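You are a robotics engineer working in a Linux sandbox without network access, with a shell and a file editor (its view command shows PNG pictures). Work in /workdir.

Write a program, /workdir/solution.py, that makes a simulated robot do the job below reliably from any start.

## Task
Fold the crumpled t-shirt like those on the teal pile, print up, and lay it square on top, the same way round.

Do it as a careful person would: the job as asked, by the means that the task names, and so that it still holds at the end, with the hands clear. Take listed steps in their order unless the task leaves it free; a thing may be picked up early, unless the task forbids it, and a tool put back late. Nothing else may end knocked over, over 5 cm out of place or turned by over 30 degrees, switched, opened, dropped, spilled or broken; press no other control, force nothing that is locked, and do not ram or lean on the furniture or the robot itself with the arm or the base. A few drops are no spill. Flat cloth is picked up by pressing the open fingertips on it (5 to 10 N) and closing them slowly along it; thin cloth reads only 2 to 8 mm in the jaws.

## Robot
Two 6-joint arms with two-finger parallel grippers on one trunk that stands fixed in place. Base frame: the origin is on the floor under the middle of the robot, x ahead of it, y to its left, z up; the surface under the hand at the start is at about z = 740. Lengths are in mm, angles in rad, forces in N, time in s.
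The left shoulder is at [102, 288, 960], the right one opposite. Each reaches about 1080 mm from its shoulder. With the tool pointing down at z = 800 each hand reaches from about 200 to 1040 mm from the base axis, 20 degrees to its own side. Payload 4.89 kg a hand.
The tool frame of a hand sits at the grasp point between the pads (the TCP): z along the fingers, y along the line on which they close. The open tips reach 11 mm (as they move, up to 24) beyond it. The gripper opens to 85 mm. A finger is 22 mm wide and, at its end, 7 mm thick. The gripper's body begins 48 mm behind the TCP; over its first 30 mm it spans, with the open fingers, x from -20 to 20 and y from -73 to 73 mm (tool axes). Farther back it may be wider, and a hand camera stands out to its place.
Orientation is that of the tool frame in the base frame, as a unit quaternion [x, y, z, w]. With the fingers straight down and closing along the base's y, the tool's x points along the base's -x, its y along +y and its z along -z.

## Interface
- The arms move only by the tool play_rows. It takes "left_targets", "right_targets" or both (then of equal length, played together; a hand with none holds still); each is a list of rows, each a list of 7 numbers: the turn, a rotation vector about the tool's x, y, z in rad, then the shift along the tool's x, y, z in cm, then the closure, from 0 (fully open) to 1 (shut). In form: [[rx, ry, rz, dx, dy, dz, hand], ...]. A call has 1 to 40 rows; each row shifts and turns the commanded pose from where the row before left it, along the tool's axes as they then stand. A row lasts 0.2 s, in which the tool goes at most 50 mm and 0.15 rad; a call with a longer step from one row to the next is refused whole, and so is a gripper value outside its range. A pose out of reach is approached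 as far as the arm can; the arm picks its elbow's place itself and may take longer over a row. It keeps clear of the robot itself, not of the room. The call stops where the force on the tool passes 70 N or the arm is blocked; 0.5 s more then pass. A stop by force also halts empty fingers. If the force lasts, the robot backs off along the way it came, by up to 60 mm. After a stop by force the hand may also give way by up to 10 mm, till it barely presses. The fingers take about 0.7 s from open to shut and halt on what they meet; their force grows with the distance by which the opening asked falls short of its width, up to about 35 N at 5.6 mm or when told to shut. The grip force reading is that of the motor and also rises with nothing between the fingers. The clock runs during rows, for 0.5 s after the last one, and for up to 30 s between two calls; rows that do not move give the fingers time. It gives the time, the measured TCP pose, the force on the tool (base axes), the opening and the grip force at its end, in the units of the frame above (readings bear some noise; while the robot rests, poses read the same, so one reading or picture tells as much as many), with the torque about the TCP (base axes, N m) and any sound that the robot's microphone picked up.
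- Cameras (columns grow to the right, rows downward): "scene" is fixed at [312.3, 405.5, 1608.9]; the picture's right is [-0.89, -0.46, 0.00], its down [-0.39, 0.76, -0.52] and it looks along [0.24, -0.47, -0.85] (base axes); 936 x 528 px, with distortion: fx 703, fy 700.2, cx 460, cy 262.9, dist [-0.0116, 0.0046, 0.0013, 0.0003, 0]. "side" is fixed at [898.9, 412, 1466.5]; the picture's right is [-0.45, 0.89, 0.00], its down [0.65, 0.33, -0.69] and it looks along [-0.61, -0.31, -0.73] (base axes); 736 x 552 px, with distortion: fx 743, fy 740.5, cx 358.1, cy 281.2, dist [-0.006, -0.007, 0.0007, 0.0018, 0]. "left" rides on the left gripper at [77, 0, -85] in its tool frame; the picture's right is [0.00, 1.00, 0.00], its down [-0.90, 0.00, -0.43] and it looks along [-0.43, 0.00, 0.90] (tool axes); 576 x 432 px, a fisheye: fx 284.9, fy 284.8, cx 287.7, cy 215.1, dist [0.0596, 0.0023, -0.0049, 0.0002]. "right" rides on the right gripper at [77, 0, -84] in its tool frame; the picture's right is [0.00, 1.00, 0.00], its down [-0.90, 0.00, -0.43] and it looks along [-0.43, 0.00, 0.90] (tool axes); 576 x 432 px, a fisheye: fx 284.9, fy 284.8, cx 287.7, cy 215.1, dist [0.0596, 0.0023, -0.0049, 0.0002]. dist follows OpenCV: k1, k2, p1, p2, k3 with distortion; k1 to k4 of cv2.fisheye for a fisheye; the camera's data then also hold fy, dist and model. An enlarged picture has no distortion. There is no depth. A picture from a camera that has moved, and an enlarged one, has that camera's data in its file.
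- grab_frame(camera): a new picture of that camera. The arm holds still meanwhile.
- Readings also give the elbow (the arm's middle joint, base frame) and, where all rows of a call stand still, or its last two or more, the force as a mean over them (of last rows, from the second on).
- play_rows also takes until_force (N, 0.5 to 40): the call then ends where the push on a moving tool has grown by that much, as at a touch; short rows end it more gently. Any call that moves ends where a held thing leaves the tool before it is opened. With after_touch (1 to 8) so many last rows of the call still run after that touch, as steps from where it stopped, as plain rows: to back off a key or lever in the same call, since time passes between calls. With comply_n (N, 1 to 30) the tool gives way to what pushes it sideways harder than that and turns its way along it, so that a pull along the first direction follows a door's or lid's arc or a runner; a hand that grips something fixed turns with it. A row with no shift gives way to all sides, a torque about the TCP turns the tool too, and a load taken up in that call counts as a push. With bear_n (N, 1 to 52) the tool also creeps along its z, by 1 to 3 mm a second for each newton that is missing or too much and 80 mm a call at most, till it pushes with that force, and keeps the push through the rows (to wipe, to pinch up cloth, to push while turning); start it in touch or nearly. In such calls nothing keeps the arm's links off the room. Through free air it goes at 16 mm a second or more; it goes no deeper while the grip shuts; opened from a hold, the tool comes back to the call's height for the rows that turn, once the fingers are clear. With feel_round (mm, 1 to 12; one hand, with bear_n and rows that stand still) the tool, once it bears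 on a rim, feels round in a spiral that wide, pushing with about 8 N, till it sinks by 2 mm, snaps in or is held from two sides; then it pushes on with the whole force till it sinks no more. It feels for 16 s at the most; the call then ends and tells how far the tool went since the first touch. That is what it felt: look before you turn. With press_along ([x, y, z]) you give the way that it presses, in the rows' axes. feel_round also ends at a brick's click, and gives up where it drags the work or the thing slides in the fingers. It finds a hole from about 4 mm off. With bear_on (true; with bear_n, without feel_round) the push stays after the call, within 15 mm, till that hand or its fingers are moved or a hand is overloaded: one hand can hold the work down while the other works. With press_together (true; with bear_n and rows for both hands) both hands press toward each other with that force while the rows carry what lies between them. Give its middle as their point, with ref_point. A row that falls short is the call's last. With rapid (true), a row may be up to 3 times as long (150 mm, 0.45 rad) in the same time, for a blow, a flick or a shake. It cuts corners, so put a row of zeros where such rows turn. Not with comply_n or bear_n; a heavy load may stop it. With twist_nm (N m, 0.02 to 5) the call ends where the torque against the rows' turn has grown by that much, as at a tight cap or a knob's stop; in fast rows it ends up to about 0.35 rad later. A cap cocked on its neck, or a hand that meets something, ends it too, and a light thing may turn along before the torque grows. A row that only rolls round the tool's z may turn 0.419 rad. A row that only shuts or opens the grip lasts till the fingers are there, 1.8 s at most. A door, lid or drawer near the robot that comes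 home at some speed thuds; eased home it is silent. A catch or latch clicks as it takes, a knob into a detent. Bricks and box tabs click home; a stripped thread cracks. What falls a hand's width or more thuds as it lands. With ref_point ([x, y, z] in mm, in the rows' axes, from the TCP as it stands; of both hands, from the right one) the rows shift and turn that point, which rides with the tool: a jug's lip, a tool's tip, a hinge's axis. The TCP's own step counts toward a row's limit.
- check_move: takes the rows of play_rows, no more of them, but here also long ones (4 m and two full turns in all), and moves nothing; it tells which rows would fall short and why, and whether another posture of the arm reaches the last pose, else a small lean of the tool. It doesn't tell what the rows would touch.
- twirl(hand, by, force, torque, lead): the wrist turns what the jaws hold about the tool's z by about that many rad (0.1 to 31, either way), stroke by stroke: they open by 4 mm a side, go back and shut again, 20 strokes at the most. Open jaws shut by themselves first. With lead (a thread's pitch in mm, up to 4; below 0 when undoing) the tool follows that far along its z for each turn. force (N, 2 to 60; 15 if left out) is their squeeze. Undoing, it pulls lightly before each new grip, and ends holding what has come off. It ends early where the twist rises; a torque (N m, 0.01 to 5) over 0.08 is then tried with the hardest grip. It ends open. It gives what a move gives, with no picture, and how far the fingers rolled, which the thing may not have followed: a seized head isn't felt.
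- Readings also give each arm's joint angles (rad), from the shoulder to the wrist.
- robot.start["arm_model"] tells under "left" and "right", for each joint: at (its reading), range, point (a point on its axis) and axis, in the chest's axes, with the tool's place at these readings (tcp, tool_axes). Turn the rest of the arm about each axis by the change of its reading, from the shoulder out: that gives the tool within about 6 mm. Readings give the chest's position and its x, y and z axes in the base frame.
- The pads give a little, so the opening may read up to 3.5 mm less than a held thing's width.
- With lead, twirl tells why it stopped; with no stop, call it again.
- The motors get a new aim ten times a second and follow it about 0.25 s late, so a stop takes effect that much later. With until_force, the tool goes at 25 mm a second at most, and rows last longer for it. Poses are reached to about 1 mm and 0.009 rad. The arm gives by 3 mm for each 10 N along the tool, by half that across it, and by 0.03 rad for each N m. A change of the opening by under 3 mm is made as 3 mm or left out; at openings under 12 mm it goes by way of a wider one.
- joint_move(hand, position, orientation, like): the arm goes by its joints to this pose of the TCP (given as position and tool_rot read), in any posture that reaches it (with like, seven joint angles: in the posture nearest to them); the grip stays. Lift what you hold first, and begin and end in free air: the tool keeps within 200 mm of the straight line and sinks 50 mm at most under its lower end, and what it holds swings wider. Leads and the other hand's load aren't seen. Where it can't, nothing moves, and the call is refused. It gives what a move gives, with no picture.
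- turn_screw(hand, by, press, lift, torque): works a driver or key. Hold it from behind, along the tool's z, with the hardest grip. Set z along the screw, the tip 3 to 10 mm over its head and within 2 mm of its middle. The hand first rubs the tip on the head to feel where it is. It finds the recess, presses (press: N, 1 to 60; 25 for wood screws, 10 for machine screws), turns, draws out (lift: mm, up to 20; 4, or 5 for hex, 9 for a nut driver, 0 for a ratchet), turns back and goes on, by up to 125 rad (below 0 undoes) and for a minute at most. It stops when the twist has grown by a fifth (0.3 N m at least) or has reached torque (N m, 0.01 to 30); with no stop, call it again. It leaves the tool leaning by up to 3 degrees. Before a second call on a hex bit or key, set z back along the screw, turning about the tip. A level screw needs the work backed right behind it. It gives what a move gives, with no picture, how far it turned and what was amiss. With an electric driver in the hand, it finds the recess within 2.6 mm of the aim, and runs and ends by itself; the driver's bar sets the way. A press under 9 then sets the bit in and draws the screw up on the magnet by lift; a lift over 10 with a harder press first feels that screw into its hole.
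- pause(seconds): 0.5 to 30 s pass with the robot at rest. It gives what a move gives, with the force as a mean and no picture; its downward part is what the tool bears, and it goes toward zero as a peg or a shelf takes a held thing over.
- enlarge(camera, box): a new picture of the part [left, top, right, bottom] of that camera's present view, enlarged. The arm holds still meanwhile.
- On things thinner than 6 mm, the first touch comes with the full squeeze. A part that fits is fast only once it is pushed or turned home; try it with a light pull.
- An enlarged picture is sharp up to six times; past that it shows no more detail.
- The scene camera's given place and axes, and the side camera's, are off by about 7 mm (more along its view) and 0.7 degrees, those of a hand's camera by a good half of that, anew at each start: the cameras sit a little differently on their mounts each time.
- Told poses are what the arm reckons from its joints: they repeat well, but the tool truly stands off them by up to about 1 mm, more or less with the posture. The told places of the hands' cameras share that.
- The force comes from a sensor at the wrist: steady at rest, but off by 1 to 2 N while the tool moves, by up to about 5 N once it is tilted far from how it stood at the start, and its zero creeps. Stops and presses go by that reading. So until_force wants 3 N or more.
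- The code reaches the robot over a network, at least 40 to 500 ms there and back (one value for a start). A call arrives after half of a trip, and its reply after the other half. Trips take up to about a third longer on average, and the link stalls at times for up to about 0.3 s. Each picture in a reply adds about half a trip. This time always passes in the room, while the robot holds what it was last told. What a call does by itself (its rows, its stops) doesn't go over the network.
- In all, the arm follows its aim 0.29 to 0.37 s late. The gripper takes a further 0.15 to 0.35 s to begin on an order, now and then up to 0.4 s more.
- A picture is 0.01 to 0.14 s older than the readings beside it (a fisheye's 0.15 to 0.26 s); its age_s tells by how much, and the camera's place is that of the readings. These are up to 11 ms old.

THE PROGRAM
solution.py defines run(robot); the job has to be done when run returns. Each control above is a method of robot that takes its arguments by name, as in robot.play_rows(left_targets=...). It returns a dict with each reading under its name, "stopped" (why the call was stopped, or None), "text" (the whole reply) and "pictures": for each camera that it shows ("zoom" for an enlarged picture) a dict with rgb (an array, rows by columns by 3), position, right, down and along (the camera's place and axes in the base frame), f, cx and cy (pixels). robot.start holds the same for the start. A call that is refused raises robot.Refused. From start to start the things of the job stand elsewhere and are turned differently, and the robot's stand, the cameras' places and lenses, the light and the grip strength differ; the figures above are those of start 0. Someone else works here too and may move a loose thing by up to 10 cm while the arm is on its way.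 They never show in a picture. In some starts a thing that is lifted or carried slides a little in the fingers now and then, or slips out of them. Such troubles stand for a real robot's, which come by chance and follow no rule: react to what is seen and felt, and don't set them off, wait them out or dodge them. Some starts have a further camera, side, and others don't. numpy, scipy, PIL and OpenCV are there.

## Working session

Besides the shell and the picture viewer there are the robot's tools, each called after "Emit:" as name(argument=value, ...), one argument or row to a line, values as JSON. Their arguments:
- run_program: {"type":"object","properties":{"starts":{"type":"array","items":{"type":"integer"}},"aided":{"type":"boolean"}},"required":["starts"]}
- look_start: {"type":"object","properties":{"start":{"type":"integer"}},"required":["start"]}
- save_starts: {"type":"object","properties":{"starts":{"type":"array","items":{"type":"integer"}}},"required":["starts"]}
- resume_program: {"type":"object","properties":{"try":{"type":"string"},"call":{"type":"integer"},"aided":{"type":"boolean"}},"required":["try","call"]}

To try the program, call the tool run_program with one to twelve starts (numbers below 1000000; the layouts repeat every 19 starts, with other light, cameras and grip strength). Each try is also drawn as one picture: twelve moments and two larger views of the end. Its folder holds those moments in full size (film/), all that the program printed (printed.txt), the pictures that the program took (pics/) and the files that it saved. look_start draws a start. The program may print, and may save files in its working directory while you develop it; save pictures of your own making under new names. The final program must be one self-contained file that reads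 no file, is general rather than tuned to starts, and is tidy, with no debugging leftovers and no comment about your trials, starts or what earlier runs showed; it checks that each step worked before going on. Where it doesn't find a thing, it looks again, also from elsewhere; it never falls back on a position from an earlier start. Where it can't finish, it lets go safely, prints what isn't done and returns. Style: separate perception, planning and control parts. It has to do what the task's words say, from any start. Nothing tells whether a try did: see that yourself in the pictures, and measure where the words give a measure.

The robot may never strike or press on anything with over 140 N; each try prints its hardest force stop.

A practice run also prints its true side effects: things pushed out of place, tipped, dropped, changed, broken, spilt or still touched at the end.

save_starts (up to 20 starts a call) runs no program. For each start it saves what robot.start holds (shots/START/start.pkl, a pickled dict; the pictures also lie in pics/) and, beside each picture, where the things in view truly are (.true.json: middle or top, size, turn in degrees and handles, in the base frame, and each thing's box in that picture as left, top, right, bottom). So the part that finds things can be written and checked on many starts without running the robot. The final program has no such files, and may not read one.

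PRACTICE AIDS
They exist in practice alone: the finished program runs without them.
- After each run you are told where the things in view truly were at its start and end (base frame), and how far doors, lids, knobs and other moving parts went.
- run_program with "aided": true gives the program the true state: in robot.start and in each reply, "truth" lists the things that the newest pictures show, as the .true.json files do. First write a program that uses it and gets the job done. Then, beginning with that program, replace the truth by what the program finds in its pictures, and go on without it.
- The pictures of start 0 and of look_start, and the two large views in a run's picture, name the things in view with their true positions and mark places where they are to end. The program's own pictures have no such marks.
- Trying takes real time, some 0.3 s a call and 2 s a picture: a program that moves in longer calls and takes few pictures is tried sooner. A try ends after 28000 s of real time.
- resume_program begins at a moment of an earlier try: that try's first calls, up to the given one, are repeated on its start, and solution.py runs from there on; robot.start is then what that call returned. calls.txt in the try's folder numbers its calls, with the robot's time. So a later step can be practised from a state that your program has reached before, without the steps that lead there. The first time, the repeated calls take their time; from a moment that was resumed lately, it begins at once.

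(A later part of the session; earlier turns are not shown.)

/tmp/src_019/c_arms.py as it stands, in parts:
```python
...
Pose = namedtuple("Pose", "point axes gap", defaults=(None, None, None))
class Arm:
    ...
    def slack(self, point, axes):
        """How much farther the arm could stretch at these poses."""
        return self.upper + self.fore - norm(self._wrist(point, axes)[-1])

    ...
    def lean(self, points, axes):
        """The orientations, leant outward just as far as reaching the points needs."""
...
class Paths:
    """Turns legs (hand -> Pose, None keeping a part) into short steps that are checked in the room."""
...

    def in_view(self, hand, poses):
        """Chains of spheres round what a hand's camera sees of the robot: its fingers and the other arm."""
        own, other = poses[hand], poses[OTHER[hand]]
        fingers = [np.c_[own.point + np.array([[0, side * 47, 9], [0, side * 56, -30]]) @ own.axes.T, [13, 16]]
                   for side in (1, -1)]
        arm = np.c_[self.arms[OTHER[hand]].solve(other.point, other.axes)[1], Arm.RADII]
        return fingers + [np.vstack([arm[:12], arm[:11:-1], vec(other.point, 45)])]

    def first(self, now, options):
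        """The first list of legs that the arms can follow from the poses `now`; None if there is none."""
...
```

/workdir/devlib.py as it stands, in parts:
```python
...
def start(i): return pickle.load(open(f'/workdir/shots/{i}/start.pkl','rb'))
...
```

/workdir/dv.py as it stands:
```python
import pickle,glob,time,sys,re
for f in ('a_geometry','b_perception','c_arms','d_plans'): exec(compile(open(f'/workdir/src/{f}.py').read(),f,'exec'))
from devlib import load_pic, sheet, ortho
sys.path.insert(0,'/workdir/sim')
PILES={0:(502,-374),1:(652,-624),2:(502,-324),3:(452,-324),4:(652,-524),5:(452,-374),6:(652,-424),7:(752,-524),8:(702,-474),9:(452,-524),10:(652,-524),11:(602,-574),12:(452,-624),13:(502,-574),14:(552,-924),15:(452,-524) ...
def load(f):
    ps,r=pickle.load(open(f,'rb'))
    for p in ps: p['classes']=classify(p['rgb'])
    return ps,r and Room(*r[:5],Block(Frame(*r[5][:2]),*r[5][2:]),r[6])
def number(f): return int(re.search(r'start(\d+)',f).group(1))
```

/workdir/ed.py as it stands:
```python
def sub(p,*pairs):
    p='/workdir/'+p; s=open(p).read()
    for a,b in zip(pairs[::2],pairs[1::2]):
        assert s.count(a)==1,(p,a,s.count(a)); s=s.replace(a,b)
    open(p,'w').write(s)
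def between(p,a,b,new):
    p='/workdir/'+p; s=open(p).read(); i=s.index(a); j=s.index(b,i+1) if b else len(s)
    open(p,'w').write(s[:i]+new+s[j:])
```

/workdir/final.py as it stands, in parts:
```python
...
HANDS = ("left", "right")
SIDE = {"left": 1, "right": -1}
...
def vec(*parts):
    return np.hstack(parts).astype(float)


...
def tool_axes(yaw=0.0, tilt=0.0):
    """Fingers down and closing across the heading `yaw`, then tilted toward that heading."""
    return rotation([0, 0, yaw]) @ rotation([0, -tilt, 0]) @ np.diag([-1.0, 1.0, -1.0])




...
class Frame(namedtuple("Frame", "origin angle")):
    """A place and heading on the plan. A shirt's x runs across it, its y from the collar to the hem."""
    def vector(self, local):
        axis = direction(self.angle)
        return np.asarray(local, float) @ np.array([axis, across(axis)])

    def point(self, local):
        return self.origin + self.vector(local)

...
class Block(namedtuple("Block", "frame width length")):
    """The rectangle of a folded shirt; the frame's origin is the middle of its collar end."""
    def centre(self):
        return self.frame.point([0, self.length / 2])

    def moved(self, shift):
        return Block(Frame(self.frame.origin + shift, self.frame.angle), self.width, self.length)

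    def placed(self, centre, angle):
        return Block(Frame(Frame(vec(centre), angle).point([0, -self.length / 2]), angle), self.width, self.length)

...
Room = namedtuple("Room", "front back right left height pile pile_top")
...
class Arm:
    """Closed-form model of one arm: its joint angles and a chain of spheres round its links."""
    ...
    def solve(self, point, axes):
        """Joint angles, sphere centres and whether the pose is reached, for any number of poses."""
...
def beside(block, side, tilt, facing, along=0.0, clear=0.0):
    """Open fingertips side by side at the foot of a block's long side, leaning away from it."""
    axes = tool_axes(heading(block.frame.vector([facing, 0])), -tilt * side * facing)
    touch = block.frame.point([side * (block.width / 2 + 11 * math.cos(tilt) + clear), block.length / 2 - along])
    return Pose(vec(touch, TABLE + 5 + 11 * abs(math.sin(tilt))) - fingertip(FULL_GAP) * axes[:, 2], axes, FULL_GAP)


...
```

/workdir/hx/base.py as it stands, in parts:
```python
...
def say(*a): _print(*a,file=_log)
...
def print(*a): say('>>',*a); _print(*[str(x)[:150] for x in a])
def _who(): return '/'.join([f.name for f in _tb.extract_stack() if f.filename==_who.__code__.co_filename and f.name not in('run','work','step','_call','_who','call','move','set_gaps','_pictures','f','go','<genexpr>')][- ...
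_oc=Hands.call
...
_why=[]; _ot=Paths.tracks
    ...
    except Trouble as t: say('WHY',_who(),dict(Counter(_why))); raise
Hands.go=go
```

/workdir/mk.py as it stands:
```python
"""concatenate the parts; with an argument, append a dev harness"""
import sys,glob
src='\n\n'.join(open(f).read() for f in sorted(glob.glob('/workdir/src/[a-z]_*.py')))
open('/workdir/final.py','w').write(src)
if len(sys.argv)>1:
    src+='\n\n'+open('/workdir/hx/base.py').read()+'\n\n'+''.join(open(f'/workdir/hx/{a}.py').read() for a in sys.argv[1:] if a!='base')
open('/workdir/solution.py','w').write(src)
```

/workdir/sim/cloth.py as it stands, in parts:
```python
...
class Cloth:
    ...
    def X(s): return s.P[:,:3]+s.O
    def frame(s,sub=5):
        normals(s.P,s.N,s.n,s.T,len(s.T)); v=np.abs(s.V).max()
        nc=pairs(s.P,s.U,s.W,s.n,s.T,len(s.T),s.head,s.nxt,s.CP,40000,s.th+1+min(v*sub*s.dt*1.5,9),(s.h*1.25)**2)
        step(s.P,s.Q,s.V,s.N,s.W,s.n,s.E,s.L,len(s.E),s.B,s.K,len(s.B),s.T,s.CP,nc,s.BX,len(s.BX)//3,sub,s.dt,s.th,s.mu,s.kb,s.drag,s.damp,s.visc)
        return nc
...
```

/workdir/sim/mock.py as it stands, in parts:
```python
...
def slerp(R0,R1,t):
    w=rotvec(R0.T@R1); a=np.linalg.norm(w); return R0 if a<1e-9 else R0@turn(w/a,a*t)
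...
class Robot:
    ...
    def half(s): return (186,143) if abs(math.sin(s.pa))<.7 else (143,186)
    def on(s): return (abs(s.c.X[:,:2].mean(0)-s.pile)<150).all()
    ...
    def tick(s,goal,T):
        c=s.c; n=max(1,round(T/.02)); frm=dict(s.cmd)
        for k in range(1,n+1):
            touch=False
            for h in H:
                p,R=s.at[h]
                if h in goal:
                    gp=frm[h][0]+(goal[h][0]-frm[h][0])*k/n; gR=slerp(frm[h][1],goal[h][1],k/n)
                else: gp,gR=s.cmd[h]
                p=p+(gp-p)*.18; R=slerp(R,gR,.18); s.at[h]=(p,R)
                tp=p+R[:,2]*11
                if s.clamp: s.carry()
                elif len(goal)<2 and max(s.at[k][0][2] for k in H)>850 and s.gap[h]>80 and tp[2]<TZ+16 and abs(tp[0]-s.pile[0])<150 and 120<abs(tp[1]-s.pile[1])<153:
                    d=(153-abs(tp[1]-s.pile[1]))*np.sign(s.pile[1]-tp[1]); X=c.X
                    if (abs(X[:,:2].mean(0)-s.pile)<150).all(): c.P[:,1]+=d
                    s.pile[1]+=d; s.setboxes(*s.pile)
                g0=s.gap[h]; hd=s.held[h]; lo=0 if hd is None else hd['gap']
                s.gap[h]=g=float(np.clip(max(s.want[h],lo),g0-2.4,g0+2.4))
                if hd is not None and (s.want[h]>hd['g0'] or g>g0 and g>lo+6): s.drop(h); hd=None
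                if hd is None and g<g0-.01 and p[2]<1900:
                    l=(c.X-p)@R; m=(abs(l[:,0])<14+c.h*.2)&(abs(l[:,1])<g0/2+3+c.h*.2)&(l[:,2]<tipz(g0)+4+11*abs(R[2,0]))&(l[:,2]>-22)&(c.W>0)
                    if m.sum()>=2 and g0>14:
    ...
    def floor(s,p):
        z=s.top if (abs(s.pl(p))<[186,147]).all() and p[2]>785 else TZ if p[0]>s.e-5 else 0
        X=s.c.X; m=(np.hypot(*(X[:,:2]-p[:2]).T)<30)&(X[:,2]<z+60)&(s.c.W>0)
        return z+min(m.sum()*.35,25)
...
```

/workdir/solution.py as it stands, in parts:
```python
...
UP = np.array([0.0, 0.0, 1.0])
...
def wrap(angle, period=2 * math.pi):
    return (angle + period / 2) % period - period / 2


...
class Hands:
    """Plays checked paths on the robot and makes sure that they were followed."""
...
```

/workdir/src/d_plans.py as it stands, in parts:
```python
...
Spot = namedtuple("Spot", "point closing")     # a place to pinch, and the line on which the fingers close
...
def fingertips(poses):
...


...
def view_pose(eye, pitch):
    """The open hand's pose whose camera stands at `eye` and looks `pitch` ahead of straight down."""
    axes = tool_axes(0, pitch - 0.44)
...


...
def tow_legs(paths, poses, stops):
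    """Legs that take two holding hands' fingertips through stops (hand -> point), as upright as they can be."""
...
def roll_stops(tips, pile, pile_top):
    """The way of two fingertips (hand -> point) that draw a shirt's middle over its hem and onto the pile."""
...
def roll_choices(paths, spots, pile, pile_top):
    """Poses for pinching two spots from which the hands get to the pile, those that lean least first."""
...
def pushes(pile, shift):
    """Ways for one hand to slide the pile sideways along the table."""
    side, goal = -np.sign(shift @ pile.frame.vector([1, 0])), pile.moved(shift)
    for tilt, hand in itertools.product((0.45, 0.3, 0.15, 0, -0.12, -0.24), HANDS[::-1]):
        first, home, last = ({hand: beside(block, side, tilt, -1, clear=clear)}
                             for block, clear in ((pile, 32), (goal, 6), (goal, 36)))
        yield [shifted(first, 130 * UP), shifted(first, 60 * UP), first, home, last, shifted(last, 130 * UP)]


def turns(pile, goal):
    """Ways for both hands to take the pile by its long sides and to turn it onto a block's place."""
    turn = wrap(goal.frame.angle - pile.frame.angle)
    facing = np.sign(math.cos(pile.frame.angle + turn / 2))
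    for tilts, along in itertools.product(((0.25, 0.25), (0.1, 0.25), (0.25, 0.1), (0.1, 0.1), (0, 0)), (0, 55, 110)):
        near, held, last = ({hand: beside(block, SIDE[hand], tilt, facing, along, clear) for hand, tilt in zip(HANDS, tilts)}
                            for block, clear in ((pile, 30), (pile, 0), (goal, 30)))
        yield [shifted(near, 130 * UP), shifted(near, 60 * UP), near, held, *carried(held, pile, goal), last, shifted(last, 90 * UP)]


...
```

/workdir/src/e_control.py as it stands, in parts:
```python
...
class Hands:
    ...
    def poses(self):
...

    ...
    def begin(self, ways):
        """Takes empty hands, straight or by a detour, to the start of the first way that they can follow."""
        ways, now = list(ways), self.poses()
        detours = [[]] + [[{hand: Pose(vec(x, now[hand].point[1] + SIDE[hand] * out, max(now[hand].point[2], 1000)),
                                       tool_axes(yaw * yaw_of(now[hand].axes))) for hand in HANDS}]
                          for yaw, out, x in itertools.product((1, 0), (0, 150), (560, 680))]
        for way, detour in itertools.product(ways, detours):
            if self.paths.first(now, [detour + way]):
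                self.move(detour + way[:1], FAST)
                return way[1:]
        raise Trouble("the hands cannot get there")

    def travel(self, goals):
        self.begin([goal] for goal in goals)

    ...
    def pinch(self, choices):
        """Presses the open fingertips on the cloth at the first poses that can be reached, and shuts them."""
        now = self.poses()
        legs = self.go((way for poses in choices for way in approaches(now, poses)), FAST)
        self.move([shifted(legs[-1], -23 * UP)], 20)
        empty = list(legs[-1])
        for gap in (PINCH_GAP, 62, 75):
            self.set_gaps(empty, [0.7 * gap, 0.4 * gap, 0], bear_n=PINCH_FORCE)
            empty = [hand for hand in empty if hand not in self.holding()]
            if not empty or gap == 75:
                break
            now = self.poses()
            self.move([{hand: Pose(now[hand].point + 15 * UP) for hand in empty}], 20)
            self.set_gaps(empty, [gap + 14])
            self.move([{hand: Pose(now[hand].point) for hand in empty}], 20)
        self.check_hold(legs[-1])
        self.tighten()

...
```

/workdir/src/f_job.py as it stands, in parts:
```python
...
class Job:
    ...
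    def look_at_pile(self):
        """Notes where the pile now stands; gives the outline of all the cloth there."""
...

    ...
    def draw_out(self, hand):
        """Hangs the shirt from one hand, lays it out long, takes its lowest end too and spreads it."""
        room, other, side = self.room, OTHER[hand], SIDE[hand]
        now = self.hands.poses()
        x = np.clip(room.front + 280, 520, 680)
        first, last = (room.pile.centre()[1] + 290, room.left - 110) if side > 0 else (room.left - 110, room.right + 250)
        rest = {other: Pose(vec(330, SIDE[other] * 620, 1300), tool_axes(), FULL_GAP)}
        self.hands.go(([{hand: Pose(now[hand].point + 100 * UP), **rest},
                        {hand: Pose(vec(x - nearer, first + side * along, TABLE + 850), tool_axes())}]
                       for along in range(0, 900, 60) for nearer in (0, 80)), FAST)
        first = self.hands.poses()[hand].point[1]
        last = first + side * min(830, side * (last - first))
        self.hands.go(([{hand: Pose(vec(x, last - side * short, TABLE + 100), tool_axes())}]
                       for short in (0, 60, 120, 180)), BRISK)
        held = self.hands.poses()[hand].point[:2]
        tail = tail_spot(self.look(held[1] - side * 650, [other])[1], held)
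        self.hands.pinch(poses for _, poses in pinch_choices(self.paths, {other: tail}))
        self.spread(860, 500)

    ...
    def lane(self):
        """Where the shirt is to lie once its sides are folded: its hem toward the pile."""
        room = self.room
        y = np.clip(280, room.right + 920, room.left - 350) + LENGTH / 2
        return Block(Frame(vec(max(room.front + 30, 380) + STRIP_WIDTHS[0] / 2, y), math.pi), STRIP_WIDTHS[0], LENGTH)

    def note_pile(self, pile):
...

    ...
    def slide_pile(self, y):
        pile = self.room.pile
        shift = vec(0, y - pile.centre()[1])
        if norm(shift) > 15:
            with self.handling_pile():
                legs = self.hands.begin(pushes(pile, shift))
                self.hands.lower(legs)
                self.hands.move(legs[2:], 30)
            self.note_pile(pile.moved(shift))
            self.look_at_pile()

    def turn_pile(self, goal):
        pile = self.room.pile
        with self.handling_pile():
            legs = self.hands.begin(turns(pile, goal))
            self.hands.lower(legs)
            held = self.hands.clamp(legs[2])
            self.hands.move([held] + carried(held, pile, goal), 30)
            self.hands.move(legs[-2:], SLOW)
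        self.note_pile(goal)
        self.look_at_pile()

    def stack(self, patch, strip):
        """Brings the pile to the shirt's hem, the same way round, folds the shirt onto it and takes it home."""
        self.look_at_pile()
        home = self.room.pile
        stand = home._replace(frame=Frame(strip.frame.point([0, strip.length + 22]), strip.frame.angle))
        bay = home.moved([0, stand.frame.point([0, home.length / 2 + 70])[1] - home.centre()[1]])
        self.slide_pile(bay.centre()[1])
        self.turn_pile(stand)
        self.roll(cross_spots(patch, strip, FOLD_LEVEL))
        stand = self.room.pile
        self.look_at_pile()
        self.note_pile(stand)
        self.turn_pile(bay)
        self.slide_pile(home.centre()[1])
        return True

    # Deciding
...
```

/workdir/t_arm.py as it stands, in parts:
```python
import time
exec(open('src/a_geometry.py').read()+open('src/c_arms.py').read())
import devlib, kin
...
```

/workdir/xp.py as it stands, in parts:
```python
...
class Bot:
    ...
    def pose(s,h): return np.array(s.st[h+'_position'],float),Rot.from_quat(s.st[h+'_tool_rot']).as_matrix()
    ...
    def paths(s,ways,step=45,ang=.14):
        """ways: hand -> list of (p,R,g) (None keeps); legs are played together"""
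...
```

View /workdir/v/a.png

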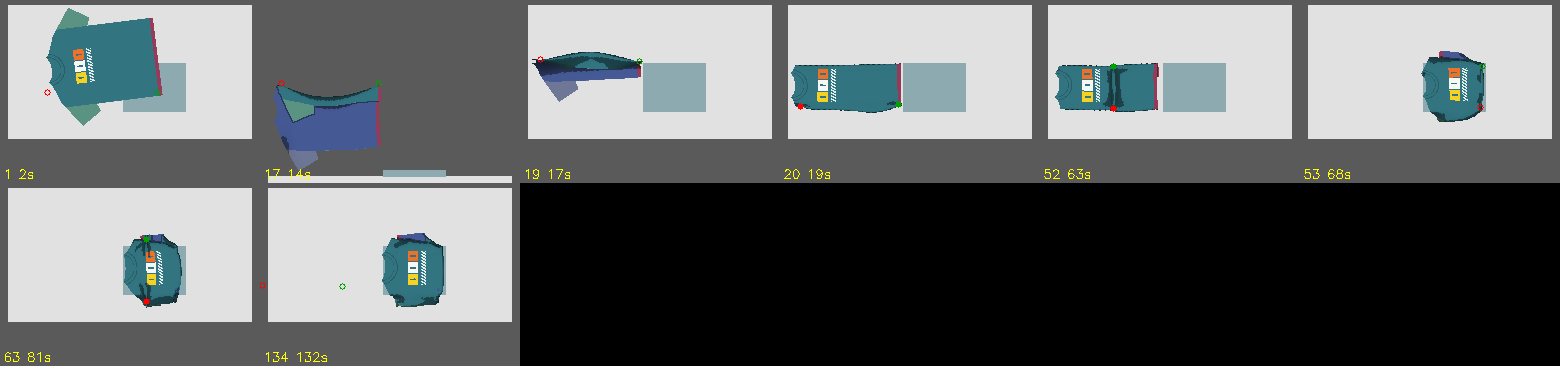

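```bash
cd /workdir; export OMP_NUM_THREADS=1; timeout 570 python3 loc.py solution.py a 0 1 2 3 4 6 7 8 9 11 12 13 16 >/dev/null; cat > sm.sh <<'EOF'
#!/bin/bash
for d in "$@"; do echo -n "${d##*/}: "; grep -E "^(match|DO|>>|folded|WHY|Traceback|${P:-xx})" $d/log.txt | cut -c1-160 | sed -E "s/match //; s/area ([0-9]+)[0-9]{3}\.0/a\1/; s/Trying again//; s/up False/-/; s/up True/UP/; s/DO //; s/'//g; s/_pile//; s/ +/ /g" | uniq | tr '\n' ';' | cut -c1-${W:-700}; echo; done
EOF
W=520 ./sm.sh $(for k in 0 1 2 3 4 6 7 8 9 11 12 13 16; do echo loc/a_start${k}_$k; done) | grep .
```

```text
a_start0_0: 240 - a54 [, c];draw_out;548 - a127 [hc, ];draw_out;WHY draw_out {right arm would touch the room: 30};>> : the hands cannot get there.;531 - a129 [hc, ];draw_out;WHY draw_out {right arm would touch the room: 30};>> : the hands cannot get there.;530 - a129 [hc, ];draw_out;WHY draw_out {right arm would touch the room: 30};>> : the hands cannot get there.;519 - a131 [hc, ];draw_out;WHY draw_out {right arm would touch the room: 30};>> : the hands cannot get there.;537 - a130 [hc, ];draw_out;WHY draw_out {right arm woul
a_start1_1: 331 - a47 [, ];draw_out;415 - a130 [hc, ];draw_out;922 - a221 [s, sc];open_out;draw_out;482 - a176 [shc, c];draw_out;1043 - a214 [s, sc];open_out;draw_out;476 - a183 [hc, c];draw_out;646 - a124 [hc, c];draw_out;1328 UP a197 [sc, s];open_out;1041 - a279 [sc, c];open_out;1393 UP a284 [shc, hc];open_out;1003 - a281 [shc, c];open_out;1524 UP a285 [sc, hc];open_out;859 - a261 [shc, hc];open_out;1472 UP a276 [s, hc];open_out;>> Not done: the shirt is not folded on the pile.;
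a_start2_2: 276 - a52 [, ];draw_out;382 - a112 [, c];draw_out;472 - a135 [, hc];draw_out;612 - a153 [s, s];draw_out;WHY draw_out {right arm would touch the room: 30};>> : the hands cannot get there.;537 - a155 [s, s];draw_out;WHY draw_out {right arm would touch the room: 30};>> : the hands cannot get there.;525 - a156 [s, s];draw_out;WHY draw_out {right arm would touch the room: 30};>> : the hands cannot get there.;557 - a157 [s, s];draw_out;WHY draw_out {right arm would touch the room: 30};>> : the hands cannot get there.;567
a_start3_3: 301 - a58 [, hc];draw_out;1004 - a227 [hc, hc];open_out;832 - a245 [hc, hc];open_out;724 - a263 [hc, c];open_out;1395 UP a281 [sc, c];open_out;737 - a253 [sc, hc];open_out;1304 UP a254 [sc, hc];open_out;917 - a247 [sc, hc];open_out;1452 UP a282 [sc, hc];open_out;844 - a252 [sc, hc];open_out;1078 UP a250 [s, hc];open_out;869 - a248 [sc, hc];open_out;1106 UP a265 [sc, c];open_out;810 - a239 [sc, hc];open_out;>> Not done: the shirt is not folded on the pile.;
a_start4_4: folded [733. 60.] 69.5 w 219 l 235 off -34 jut 38 box 0.74;400 UP a55 [, ];draw_out;499 - a118 [hc, ];draw_out;664 UP a175 [sc, ];open_out;1110 - a290 [shc, hc];open_out;1571 UP a294 [shc, hc];fold_sides;folded [559. 281.] -177.3 w 265 l 647 off -23 jut 10 box 0.91;slide;turn;roll;turn;>> : a move was stopped: touch.;>> : the shirt is not in view.;>> Not done: the shirt is not folded on the pile.;
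a_start6_6: 304 - a47 [s, ];draw_out;402 - a99 [s, ];draw_out;545 - a96 [hc, hc];draw_out;352 - a91 [hc, hc];draw_out;417 - a92 [c, hc];draw_out;348 - a99 [hc, ];draw_out;467 - a146 [c, s];draw_out;384 - a108 [h, ];draw_out;389 - a144 [, s];draw_out;558 - a142 [, hc];draw_out;436 - a154 [c, c];draw_out;384 - a64 [c, c];draw_out;367 - a105 [s, s];draw_out;487 - a131 [, s];draw_out;>> Not done: the shirt is not folded on the pile.;
a_start7_7: 288 - a53 [, ];draw_out;783 - a181 [hc, hc];draw_out;1454 UP a202 [sc, s];open_out;1028 - a285 [sc, c];open_out;1108 UP a251 [sc, hc];open_out;864 - a252 [sc, hc];open_out;1410 UP a280 [sc, hc];open_out;900 - a248 [sc, c];open_out;1100 UP a248 [sc, hc];open_out;971 - a281 [sc, c];open_out;1099 UP a251 [s, hc];open_out;909 - a258 [sc, h];open_out;1121 UP a250 [sc, hc];open_out;1013 - a280 [sc, c];open_out;>> Not done: the shirt is not folded on the pile.;
a_start8_8: 332 - a57 [, ];draw_out;958 UP a180 [s, sc];open_out;draw_out;1647 UP a224 [sc, s];open_out;1167 - a290 [shc, hc];open_out;1451 UP a288 [shc, hc];open_out;968 - a285 [sh, c];open_out;1517 UP a284 [sc, hc];open_out;976 - a284 [shc, c];open_out;1545 UP a290 [shc, hc];open_out;1016 - a288 [shc, c];open_out;1519 UP a290 [sc, hc];open_out;825 - a265 [shc, hc];open_out;1544 UP a290 [sc, hc];open_out;964 - a289 [shc, c];open_out;>> Not done: the shirt is not folded on the pile.;
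a_start9_9: 248 - a60 [, c];draw_out;390 - a89 [, s];draw_out;851 UP a119 [, s];draw_out;537 - a112 [hc, hc];draw_out;524 - a129 [hc, hc];draw_out;607 - a126 [, s];draw_out;475 - a114 [, hc];draw_out;433 - a121 [, c];draw_out;982 UP a160 [s, ];draw_out;892 UP a164 [s, c];draw_out;557 - a199 [c, ];draw_out;570 - a112 [, hc];draw_out;548 - a158 [shc, ];open_out;1133 UP a245 [s, c];open_out;draw_out;>> Not done: the shirt is not folded on the pile.;
a_start11_11: 299 - a51 [s, ];draw_out;397 - a105 [, hc];draw_out;571 - a145 [hc, c];draw_out;490 - a168 [, c];draw_out;673 - a190 [, hc];draw_out;358 - a146 [sc, ];draw_out;565 - a143 [c, hc];draw_out;399 - a152 [hc, c];draw_out;455 - a163 [sc, ];draw_out;431 - a151 [s, c];draw_out;445 - a175 [, sc];draw_out;482 - a174 [s, c];draw_out;1077 - a197 [c, shc];open_out;draw_out;613 - a195 [sc, ];open_out;>> Not done: the shirt is not folded on the pile.;
a_start12_12: 325 - a49 [hc, ];draw_out;442 - a80 [c, c];draw_out;408 - a115 [hc, hc];draw_out;407 - a82 [hc, ];draw_out;467 - a93 [c, c];draw_out;415 - a107 [c, c];draw_out;383 - a114 [c, c];draw_out;516 - a145 [c, c];draw_out;411 - a115 [sc, ];draw_out;560 - a160 [c, hc];draw_out;996 UP a179 [c, s];draw_out;1150 UP a203 [sc, s];open_out;907 - a264 [s, hc];open_out;1103 UP a229 [sc, h];open_out;>> Not done: the shirt is not folded on the pile.;
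a_start13_13: 299 - a52 [, ];draw_out;669 - a163 [, sc];open_out;draw_out;534 - a153 [sc, s];open_out;1131 UP a241 [shc, hc];open_out;710 - a243 [shc, c];open_out;1259 UP a265 [sc, c];open_out;703 - a201 [, hc];draw_out;626 - a157 [hc, c];draw_out;382 - a158 [c, ];draw_out;793 UP a177 [c, hc];draw_out;834 - a202 [sc, s];open_out;1183 UP a239 [sc, hc];open_out;710 - a248 [c, hc];open_out;1183 UP a239 [shc, ];open_out;>> Not done: the shirt is not folded on the pile.;
a_start16_16: 362 - a56 [s, ];draw_out;>> : the left hand has no cloth.;466 - a112 [, hc];draw_out;folded [685. -46.] -160.8 w 354 l 638 off -7 jut 106 box 0.75;1142 UP a225 [sc, s];open_out;901 - a246 [shc, c];open_out;1435 UP a291 [shc, hc];fold_sides;folded [606. 171.] -180.5 w 263 l 651 off -12 jut 18 box 0.89;slide;turn;>> : a move was stopped: touch.;folded [605. 172.] -180.5 w 263 l 651 off -9 jut 17 box 0.89;slide;turn;>> : a move was stopped: touch.;folded [605. 171.] -180.5 w 263 l 653 off -10 jut 17 box 0.89;slide;tur
```

```bash
cd /workdir; grep -B6 -m1 WHY loc/a_start0_0/log.txt | cut -c1-220;  grep -B4 -m1 WHY loc/a_start2_2/log.txt | cut -c1-220; grep -B8 -m1 "was stopped" loc/a_start16_16/log.txt | cut -c1-220
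```

```text
#31 pictures ('left', 'right')
match 548 up False area 127647.0 ['hc', '']
#32 pinch n6 real 9 clk 36.2  l[642, 9, 792] F[-0.2, 0.1, 0.6] gap 48.0 gf 0.0
#33 pinch n2 real 9 clk 37.2  l[642, 9, 767] F[0.3, 0.0, -0.1] gap 48.0 gf 0.0
#34 pinch n3 real 10 clk 38.9  l[642, 9, 764] F[0.6, -0.1, 6.6] gap 5.7 gf 30.0
DO draw_out
WHY draw_out {'right arm would touch the room': 30}
#68 pinch n5 real 25 clk 90.4  l[732, 575, 791] F[0.5, -0.2, 0.1] gap 48.0 gf 0.0
#69 pinch n2 real 25 clk 91.4  l[733, 575, 767] F[-0.1, 0.8, -0.2] gap 48.0 gf 0.0
#70 pinch n3 real 25 clk 93.1  l[733, 575, 764] F[-0.2, 0.3, 7.0] gap 6.2 gf 30.0
DO draw_out
WHY draw_out {'right arm would touch the room': 30}
#99 pictures ['right']
#100 travel/begin n2 real 26 clk 129.9  l[482, 500, 1320] F[0.0, -0.4, 0.4] gap 85.0 gf 0.0 r[701, -446, 1176] F[0.5, 0.2, 0.2] gap 85.0 gf 0.0
#101 pictures ['right']
pile [ 694. -453.] 89.5 moved [-26.  -0.] box [-167.   -5.] [121. 359.]
DO turn_pile
#102 turn_pile/begin n7 real 27 clk 132.4  l[806, -269, 888] F[-0.1, -0.2, 0.2] gap 85.0 gf 0.0 r[803, -640, 887] F[0.6, 0.2, 0.6] gap 85.0 gf 0.0
#103 turn_pile/lower n2 real 27 clk 133.4  l[806, -269, 817] F[-0.6, 0.1, 0.0] gap 85.0 gf 0.0 r[803, -640, 817] F[0.1, -0.5, -0.3] gap 85.0 gf 0.0
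#104 turn_pile/lower n7 real 27 clk 136.0 touch l[806, -269, 769] F[0.1, 0.2, 15.3] gap 85.0 gf 0.0 r[803, -640, 766] F[-0.0, -0.0, 0.5] gap 85.0 gf 0.0
>> Trying again: a move was stopped: touch.
```

```bash
cd /workdir; export OMP_NUM_THREADS=1; cat > /tmp/e.py <<'EOF'
from ed import *
sub('src/f_job.py','vec(330, SIDE[other] * 620, 1300)','vec(330, max(SIDE[other] * 620, room.right + 230), 1300)')
sub('src/e_control.py','''        ways, now = list(ways), self.poses()
''','''        now = self.poses()
''','''    def travel(self, goals):''','''    def travel(self, goals):''')
sub('src/c_arms.py','''    def in_view(self''','''    def exact(self, ways):
        """Those of the ways (lists of legs) for which no hand has to lean."""
        return (way for way in ways
                if all(self.arms[hand].slack(pose.point, pose.axes) > 20 for leg in way for hand, pose in leg.items()))

    def in_view(self''')
sub('src/f_job.py','self.hands.begin(pushes(pile, shift))','self.hands.begin(self.paths.exact(pushes(pile, shift)))','self.hands.begin(turns(pile, goal))','self.hands.begin(self.paths.exact(turns(pile, goal)))')
sub('src/d_plans.py','(0, 0)), (0, 55, 110))','(0, 0), (-0.12, 0)), (0, 55, 110, -55))')
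EOF
PYTHONPATH=. python3 /tmp/e.py; cat > t_lane.py <<'EOF'
from dv import *
st=pickle.load(open('shots/12/start.pkl','rb')); P=Paths(st)
now={h:view_pose((400,SIDE[h]*300,1300),.5) for h in HANDS}
def test(px,py,ym,way,xs=None):
    home=Block(None,276,351).placed((px,py),math.pi/2); room=Room(px-255,px+545,py-268,py+1188,740,home,778)
    xs=xs or max(room.front+30,380)+145
    strip=Block(None,284,655).placed((xs,ym),math.pi if way<0 else 0)
    stand=home._replace(frame=Frame(strip.frame.point([0,strip.length+22]),strip.frame.angle)); bay=home.moved([0,stand.frame.point([0,home.length/2+70])[1]-py])
    if ym+330>room.left or ym-330<room.right+20 or bay.centre()[1]-240<room.right or stand.centre()[1]+150>room.left or bay.centre()[1]+120>room.left: return '  .  '
    P.room=room._replace(pile_top=740); o=''
    def idx(ways): return next((k for k,w in enumerate(ways) if any(P.exact([w])) and P.first(now,[w,[{h:Pose(vec(560,SIDE[h]*300+w[0]['left'].point[1]/2,1000),tool_axes()) for h in HANDS}]+w] if len(w[0])==2 else [w])),None)
    f=lambda k:'X' if k is None else '0123456789abcdefghijklmnopqrstuvwxyz'[k]
    o+=f(idx(turns(bay,stand)))+f(idx(turns(stand,bay)))
    P.room=room._replace(pile=stand)
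    spots=[Spot(strip.frame.point([s*122,366]),strip.frame.vector([0,1])) for s in (1,-1)]
    c=roll_choices(P,spots,stand,778)
    if not c: return o+' X '
    legs=tow_legs(P,c[0],roll_stops(fingertips(c[0]),stand,778))
    if not legs: return o+' x '
    return o+('L' if c[0]['left'].point[0]>c[0]['right'].point[0] else 'R')+'%d%d'%tuple(min(9,round(10*max(math.acos(-p.axes[2,2]) for p in l.values()))) for l in (c[0],legs[-1]))
from multiprocessing import Pool
way=int(sys.argv[1]); ys=np.arange(150,481,55)*-way
def row(p): return f'{p} '+' '.join(test(*p,y,way) for y in ys)
print(' '*11,'   '.join(f'{y:3d}' for y in ys))
with Pool(2) as pl: print('\n'.join(pl.map(row,sorted(set(PILES.values()),key=lambda p:p[::-1]),1)))
EOF
time python3 t_lane.py -1; time python3 t_lane.py 1 | head -7
```

```text
            150   205   260   315   370   425   480
(552, -924)   .     .     .     .     .     .     .  
(702, -674) XXR17   .     .     .     .     .     .  
(452, -624) eiR15 dhR13   .     .     .     .     .  
(652, -624) XXR15 gXR13   .     .     .     .     .  
(502, -574) eiR15 dhR13 6eR12   .     .     .     .  
(602, -574) XXR15 dhR13 6eR12   .     .     .     .  
(452, -524) eiR15 dhR13 6eR12 22L33   .     .     .  
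(652, -524) XXR15 gXR13 adR12 22L35   .     .     .  
(752, -524) XXR38 XXR45 jXR83 ggR82   .     .     .  
(702, -474) XXR17 XXR14 cgR42 9gL36 8aL35   .     .  
(652, -424) XXR15 XXR13 adR12 22L35 11L33 00L31   .  
(452, -374)   .   XXR13 ggR12 9aL33 11L32 00L12 00L31
(502, -374)   .   XXR13 nnR12 9aL33 11L32 00L12 00L31
(452, -324)   .     .   XXR12 jjL33 89L32 00L12 00L31
(502, -324)   .     .   XXR12 XXL33 89L32 00L12 00L31
            -150   -205   -260   -315   -370   -425   -480
(552, -924)   .     .     .     .     .     .   00R31
(702, -674)   .   nnL14 cgL42 5gR36 46R35 45R33 44R41
(452, -624)   .   dhL13 6eL12 22R33 11R33 00R12 00R31
(652, -624)   .   gkL13 66L12 22R35 11R33 00R31 00R61
(502, -574) eiL15 dhL13 6eL12 22R33 11R33 00R12 00R31
(602, -574) XXL15 dhL13 6eL12 22R33 11R33 00R12 00R31
real	1m26.291s
user	2m22.833s
sys	0m15.410s

real	1m42.784s
user	2m57.694s
sys	0m19.117s
```

```bash
cd /workdir; export OMP_NUM_THREADS=1; cat > /tmp/e.py <<'EOF'
from ed import *
sub('src/f_job.py','np.clip(280, room.right + 920, room.left - 350)','np.clip(330, room.right + 960, room.left - 345)',
'''        self.note_pile(stand)
        self.turn_pile(bay)
''','''        self.note_pile(stand)
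        self.slide_pile(max(stand.centre()[1], -120))
        self.turn_pile(home.moved([0, self.room.pile.centre()[1] - home.centre()[1]]))
''','''            self.note_pile(pile.moved(shift))
            self.look_at_pile()
''','''            self.note_pile(pile.moved(shift))
''','''        self.note_pile(goal)
        self.look_at_pile()
''','''        self.note_pile(goal)
''','''        self.turn_pile(stand)
''','''        self.look_at_pile()
        self.turn_pile(stand)
        self.look_at_pile()
''','''        self.slide_pile(home.centre()[1])
''','''        self.slide_pile(home.centre()[1])
        self.look_at_pile()
''')
sub('src/d_plans.py','''    side, goal = -np.sign(shift @ pile.frame.vector([1, 0])), pile.moved(shift)
''','''    if abs(math.sin(pile.frame.angle)) < 0.7:
        pile = Block(None, pile.length + 10, pile.width).placed(pile.centre(), pile.frame.angle % math.pi + math.pi / 2 - math.pi * (pile.frame.angle % math.pi > 1.5))
    side, goal = -np.sign(shift[1]), pile.moved(shift)
'''.replace('pile.frame.angle % math.pi + math.pi / 2 - math.pi * (pile.frame.angle % math.pi > 1.5)','wrap(pile.frame.angle, math.pi) + math.pi / 2'),
'"""Ways for one hand to slide the pile sideways along the table."""','"""Ways for one hand to slide the pile to the left or right."""')
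sub('sim/mock.py','abs(tp[0]-s.pile[0])<150 and 120<abs(tp[1]-s.pile[1])<153:','abs(tp[0]-s.pile[0])<120 and -20<abs(tp[1]-s.pile[1])-s.half()[1]<10:','d=(153-abs(tp','d=(s.half()[1]+10-abs(tp',
'p=p+(gp-p)*.18;','p=p+(gp-p)*(.18 if s.gap[h]<80 else .7);','R=slerp(R,gR,.18)','R=slerp(R,gR,.18 if s.gap[h]<80 else .7)',
'm=(np.hypot(*(X[:,:2]-p[:2]).T)<30)&(X[:,2]<z+60)&(s.c.W>0)','m=(np.hypot(*(X[:,:2]-p[:2]).T)<30)&(X[:,2]<z+60)&(s.c.W>0)&(not s.on())')
EOF
PYTHONPATH=. python3 /tmp/e.py; python3 mk.py base; FLAT=1 timeout 570 python3 loc.py solution.py a 0:1 1:1 2:1 3:1 4:1 7:1 8:1 12:1 13:1 0:2 12:2 7:2 | grep -v '\[\] $'; W=420 ./sm.sh $(for k in 0 1 2 3 4 7 8 12 13; do echo loc/a_start${k}_1; done) loc/a_start{0,12,7}_2 | grep .
```

```text
a_start0_1: 2723 UP a327 [shc, shc];fold_sides;folded [520. 333.] -178.9 w 258 l 656 off -4 jut 14 box 0.92;slide;turn;roll;slide;turn;slide;
a_start1_1: 2446 UP a321 [shc, shc];fold_sides;folded [557. 225.] -179.1 w 256 l 650 off -4 jut 15 box 0.91;slide;turn;roll;slide;turn;slide;
a_start2_1: 2745 UP a327 [shc, shc];fold_sides;folded [527. 366.] -178.7 w 257 l 654 off 0 jut 13 box 0.91;slide;>> : the hands cannot get there.;folded [527. 367.] -178.7 w 257 l 657 off 2 jut 14 box 0.91;slide;>> : the hands cannot get there.;folded [527. 367.] -178.7 w 256 l 656 off 0 jut 14 box 0.91;slide;>> : the hands cannot get there.;folded [527. 368.] -178.7 w 256 l 656 off 0 jut 14 box 0.91;slide;>> : the hands cannot 
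a_start3_1: 2524 UP a323 [shc, shc];fold_sides;folded [509. 392.] -180.2 w 265 l 653 off -14 jut 20 box 0.9;slide;>> : the hands cannot get there.;folded [510. 391.] 179.8 w 265 l 653 off -14 jut 20 box 0.9;slide;>> : the hands cannot get there.;folded [510. 392.] -180.1 w 266 l 654 off -15 jut 19 box 0.9;slide;>> : the hands cannot get there.;folded [510. 391.] -180.1 w 265 l 654 off -14 jut 19 box 0.9;slide;>> : the hands cann
a_start4_1: 2657 UP a325 [shc, shc];fold_sides;folded [557. 333.] 179.7 w 272 l 655 off -13 jut 22 box 0.89;slide;turn;roll;slide;turn;slide;
a_start7_1: 2670 UP a326 [shc, shc];fold_sides;folded [677. 328.] -178.9 w 255 l 654 off -4 jut 13 box 0.92;slide;turn;roll;slide;turn;slide;
a_start8_1: 2590 UP a324 [shc, shc];fold_sides;folded [629. 333.] -178.5 w 253 l 651 off -4 jut 13 box 0.92;slide;turn;roll;slide;turn;slide;
a_start12_1: 2590 UP a324 [shc, shc];fold_sides;folded [517. 217.] -179.2 w 256 l 649 off -2 jut 15 box 0.91;slide;turn;roll;slide;turn;slide;
a_start13_1: 2720 UP a326 [shc, shc];fold_sides;folded [517. 279.] -178.4 w 262 l 656 off 4 jut 13 box 0.91;slide;turn;roll;slide;turn;slide;
a_start0_2: 2717 UP a327 [shc, shc];fold_sides;open_out;draw_out;1132 - a220 [sc, s];open_out;1212 UP a267 [s, hc];open_out;840 - a225 [sc, hc];open_out;997 UP a232 [sc, ];open_out;635 - a220 [s, hc];open_out;1020 UP a198 [s, ];draw_out;643 - a164 [, s];draw_out;496 - a154 [s, ];draw_out;597 - a200 [, c];draw_out;440 - a114 [, hc];draw_out;546 - a172 [hc, c];draw_out;571 - a166 [s, s];draw_out;493 - a74 [s, s];draw_out;>> Not do
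a_start12_2: 2656 UP a326 [shc, shc];fold_sides;open_out;draw_out;759 - a186 [sc, s];open_out;666 - a212 [shc, hc];open_out;1200 - a287 [s, shc];open_out;1000 - a283 [sc, hc];open_out;1385 UP a285 [shc, c];fold_sides;folded [511. 226.] -177.2 w 274 l 649 off -13 jut 10 box 0.9;slide;turn;roll;slide;turn;slide;
a_start7_2: 2721 UP a327 [shc, shc];fold_sides;open_out;draw_out;1091 - a234 [sc, s];open_out;1223 UP a282 [shc, hc];fold_sides;folded [656. 326.] 180.8 w 270 l 658 off -15 jut 17 box 0.9;slide;turn;roll;slide;turn;slide;
```

```bash
cd /workdir; export OMP_NUM_THREADS=1; cat > /tmp/e.py <<'EOF'
from ed import *
sub('hx/base.py','Hands.go=go','''Hands.go=go
_ob=Hands.begin
def begin(s,ways):
    del _why[:]
    try: return _ob(s,ways)
    except Trouble as t: say('WHY',_who(),dict(Counter(_why))); raise
Hands.begin=begin''',"'f','go',","'f','go','begin',")
EOF
PYTHONPATH=. python3 /tmp/e.py; python3 mk.py base; FLAT=1 timeout 570 python3 loc.py solution.py a 2:1 3:1 >/dev/null; grep -B5 -m1 WHY loc/a_start3_1/log.txt | cut -c1-200;  grep -B3 -m1 WHY loc/a_start2_1/log.txt | cut -c1-200; grep room loc/a_start2_1/log.txt | head -1
```

```text
#27 pictures ['right']
#28 pile_pictures/travel n2 real 5 clk 26.7  l[482, 500, 1320] F[-0.0, -0.1, -0.1] gap 85.0 gf 0.0 r[453, -345, 1176] F[-0.1, 0.0, -1.2] gap 85.0 gf 0.0
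#29 pictures ['right']
pile [ 445. -323.] 90.0 moved [1. 1.] box [-139.   -2.] [146. 359.]
DO slide_pile
WHY stack/slide_pile {'right arm would touch the room': 54}
#29 pictures ['right']
pile [ 501. -326.] 90.2 moved [1. 1.] box [-140.   -5.] [146. 359.]
DO slide_pile
WHY stack/slide_pile {'right arm would touch the room': 54}
room [ 247. 1051. -596.  865.  740.] pile [ 502. -326.] 90.0 [288. 361.] 778
```

```bash
cd /workdir; export OMP_NUM_THREADS=1; cat > /tmp/t.py <<'EOF'
from dv import *
st=pickle.load(open('shots/12/start.pkl','rb')); P=Paths(st)
for px,py in ((452,-324),(502,-324),(452,-374),(452,-524),(552,-924)):
  home=Block(None,288,361).placed((px,py),math.pi/2)
  for facing in (-1,1):
   for along in (0,):
    o=[]
    for tilt in (.45,.3,.15,0,-.12,-.24):
        p=beside(home,-1,tilt,facing,along,32); j,s,r=P.arms['right'].solve(p.point,p.axes); g=s[:,1]-Arm.RADII-(py-268); o.append(f'{g.min():.0f}@{g.argmin()}{"" if r else "!"}')
    print(px,py,facing,o)
EOF
PYTHONPATH=. python3 /tmp/t.py
```

```text
Traceback (most recent call last):
  File "/tmp/t.py", line 1, in <module>
    from dv import *
  File "/workdir/dv.py", line 2, in <module>
    for f in ('a_geometry','b_perception','c_arms','d_plans'): exec(compile(open(f'/workdir/src/{f}.py').read(),f,'exec'))
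                                                               ~~~~^^^^^^^^^^^^^^^^^^^^^^^^^^^^^^^^^^^^^^^^^^^^^^^^^^^^^^^
  File "a_geometry", line 6, in <module>
    def load(f):
    ^^^^^^^^^^
ModuleNotFoundError: No module named 'cv2'
```

```bash
cd /workdir; export OMP_NUM_THREADS=1; python3 - < /tmp/t.py
```

```text
452 -324 -1 ['-112@10', '-85@10', '-58@10', '-33@10', '-14@10', '5@10']
452 -324 1 ['-112@10', '-85@10', '-58@10', '-33@10', '-14@10', '5@10']
502 -324 -1 ['-123@10', '-96@10', '-69@10', '-43@10', '-22@10', '-2@10']
502 -324 1 ['-123@10', '-96@10', '-69@10', '-43@10', '-22@10', '-2@10']
452 -374 -1 ['-99@10', '-71@10', '-43@10', '-17@10', '4@10', '23@10']
452 -374 1 ['-99@10', '-71@10', '-43@10', '-19@14', '-5@14', '10@14']
452 -524 -1 ['-83@17', '-48@17', '-12@17', '24@10', '47@10', '65@15']
452 -524 1 ['-83@17', '-48@17', '-35@14', '-19@14', '-5@14', '10@14']
552 -924 -1 ['-83@17!', '-48@17', '-12@17', '26@17', '51@15', '65@15']
552 -924 1 ['-83@17!', '-48@17', '-35@14', '-19@14', '-5@14', '10@14']
```

```bash
cd /workdir; export OMP_NUM_THREADS=1; python3 - <<'EOF'
from ed import *
sub('src/d_plans.py','0, -0.12, -0.24), HANDS','0, -0.12, -0.24, -0.36, -0.48), HANDS')
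sub('src/f_job.py','room.right + 960','room.right + 985')
EOF
python3 mk.py base; FLAT=1 timeout 570 python3 loc.py solution.py a 2:1 3:1 5:1 6:1 >/dev/null;  W=420 ./sm.sh loc/a_start{2,3,5,6}_1 | grep .
```

```text
a_start2_1: 2745 UP a327 [shc, shc];fold_sides;folded [527. 392.] -178.7 w 257 l 656 off 1 jut 13 box 0.91;slide;turn;roll;slide;turn;slide;
a_start3_1: 2524 UP a323 [shc, shc];fold_sides;folded [515. 416.] 180.1 w 260 l 654 off -14 jut 16 box 0.91;slide;turn;roll;slide;turn;slide;
a_start5_1: 2477 UP a322 [shc, shc];fold_sides;folded [529. 352.] -179.2 w 256 l 651 off 1 jut 16 box 0.9;slide;turn;roll;slide;turn;slide;
a_start6_1: 2554 UP a324 [shc, shc];fold_sides;folded [565. 331.] -178.8 w 255 l 652 off -9 jut 12 box 0.92;slide;turn;roll;slide;turn;slide;
```

Emit:
run_program(
  starts=[4,12,0],
  aided=true,
)

```text
start 4: the program ran to its end; ended at 479 s after 203 calls; force stops 1, the hardest at 70 N; side effects: tee pile was pushed out of place; tee pile was pushed out of place; tee pile is still touched; picture: runs/020_start4/film.png
truly, at the start (base frame, mm): teal t-shirt middle [738.0, 65.0, 781.0], its own corners (two of the hem, then the upper outer ends) [[600.0, 103.0, 742.0], [737.0, 84.0, 741.0], [655.0, -15.0, 743.0], [665.0, 141.0, 741.0]], the middle of its top edge [878.0, 62.0, 749.0], 13% lying open
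truly, at the end (base frame, mm): teal t-shirt middle [645.0, 444.0, 777.0], its own corners (two of the hem, then the upper outer ends) [[647.0, 309.0, 741.0], [555.0, 381.0, 752.0], [721.0, 359.0, 791.0], [690.0, 337.0, 746.0]], the middle of its top edge [676.0, 450.0, 742.0], 16% lying open; folded teal t-shirt middle [567.0, -425.0, 768.0], turned -111.0 degrees; folded teal t-shirt middle [617.0, -287.0, 749.0], turned -111.0 degrees
Trying again: a move was stopped: stopped in row 11 (left hand): the force on the tool passed its limit at 70 N (the readings are from after the stop)
Trying again: the hands cannot get there.
Trying again: the right hand has no cloth.
Trying again: the right hand has no cloth.
Trying again: the left hand has no cloth.
Trying again: the left hand has no cloth.
Not done: the shirt is not folded on the pile.

start 12: the program ran to its end; ended at 493 s after 170 calls; force stops 1, the hardest at 70 N; side effects: tee pile was pushed out of place; picture: runs/020_start12/film.png
truly, at the start (base frame, mm): teal t-shirt middle [535.0, -89.0, 781.0], its own corners (two of the hem, then the upper outer ends) [[395.0, -59.0, 742.0], [533.0, -71.0, 741.0], [457.0, -174.0, 743.0], [458.0, -17.0, 741.0]], the middle of its top edge [675.0, -84.0, 749.0], 13% lying open; folded teal t-shirt middle [452.0, -624.0, 769.0], turned -89.0 degrees; folded teal t-shirt middle [469.0, -619.0, 749.0], turned -91.0 degrees
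truly, at the end (base frame, mm): teal t-shirt middle [486.0, -174.0, 787.0], its own corners (two of the hem, then the upper outer ends) [[436.0, -60.0, 788.0], [563.0, -68.0, 788.0], [462.0, -110.0, 784.0], [533.0, -108.0, 793.0]], the middle of its top edge [521.0, 0.0, 747.0], 29% lying open; folded teal t-shirt middle [519.0, -198.0, 769.0], turned 8.0 degrees; folded teal t-shirt middle [506.0, -186.0, 749.0], turned 4.0 degrees
Trying again: a move was stopped: stopped in row 9 (right hand): the force on the tool passed its limit at 70 N (the readings are from after the stop)
Trying again: a move was stopped: stopped in row 4 (right hand): the held thing left the tool; the commanded pose is now the measured one.
Trying again: a move was stopped: stopped in row 4 (right hand): the held thing left the tool; the commanded pose is now the measured one.
Trying again: a move was stopped: stopped in row 4 (right hand): the held thing left the tool; the commanded pose is now the measured one.
Trying again: the right hand has no cloth.
Not done: the shirt is not folded on the pile.

start 0: the program ran to its end; ended at 253 s after 120 calls; force stops 0; side effects: tee pile was pushed out of place; picture: runs/020_start0/film.png
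truly, at the start (base frame, mm): teal t-shirt middle [607.0, 203.0, 781.0], its own corners (two of the hem, then the upper outer ends) [[494.0, 290.0, 742.0], [614.0, 220.0, 741.0], [500.0, 159.0, 743.0], [569.0, 300.0, 741.0]], the middle of its top edge [736.0, 146.0, 749.0], 13% lying open
truly, at the end (base frame, mm): teal t-shirt middle [458.0, -367.0, 789.0], its own corners (two of the hem, then the upper outer ends) [[548.0, -315.0, 791.0], [555.0, -439.0, 788.0], [542.0, -315.0, 789.0], [544.0, -421.0, 798.0]], the middle of its top edge [661.0, -398.0, 767.0], 32% lying open; folded teal t-shirt middle [469.0, -357.0, 769.0], turned -93.0 degrees; folded teal t-shirt middle [477.0, -319.0, 749.0], turned -94.0 degrees
```

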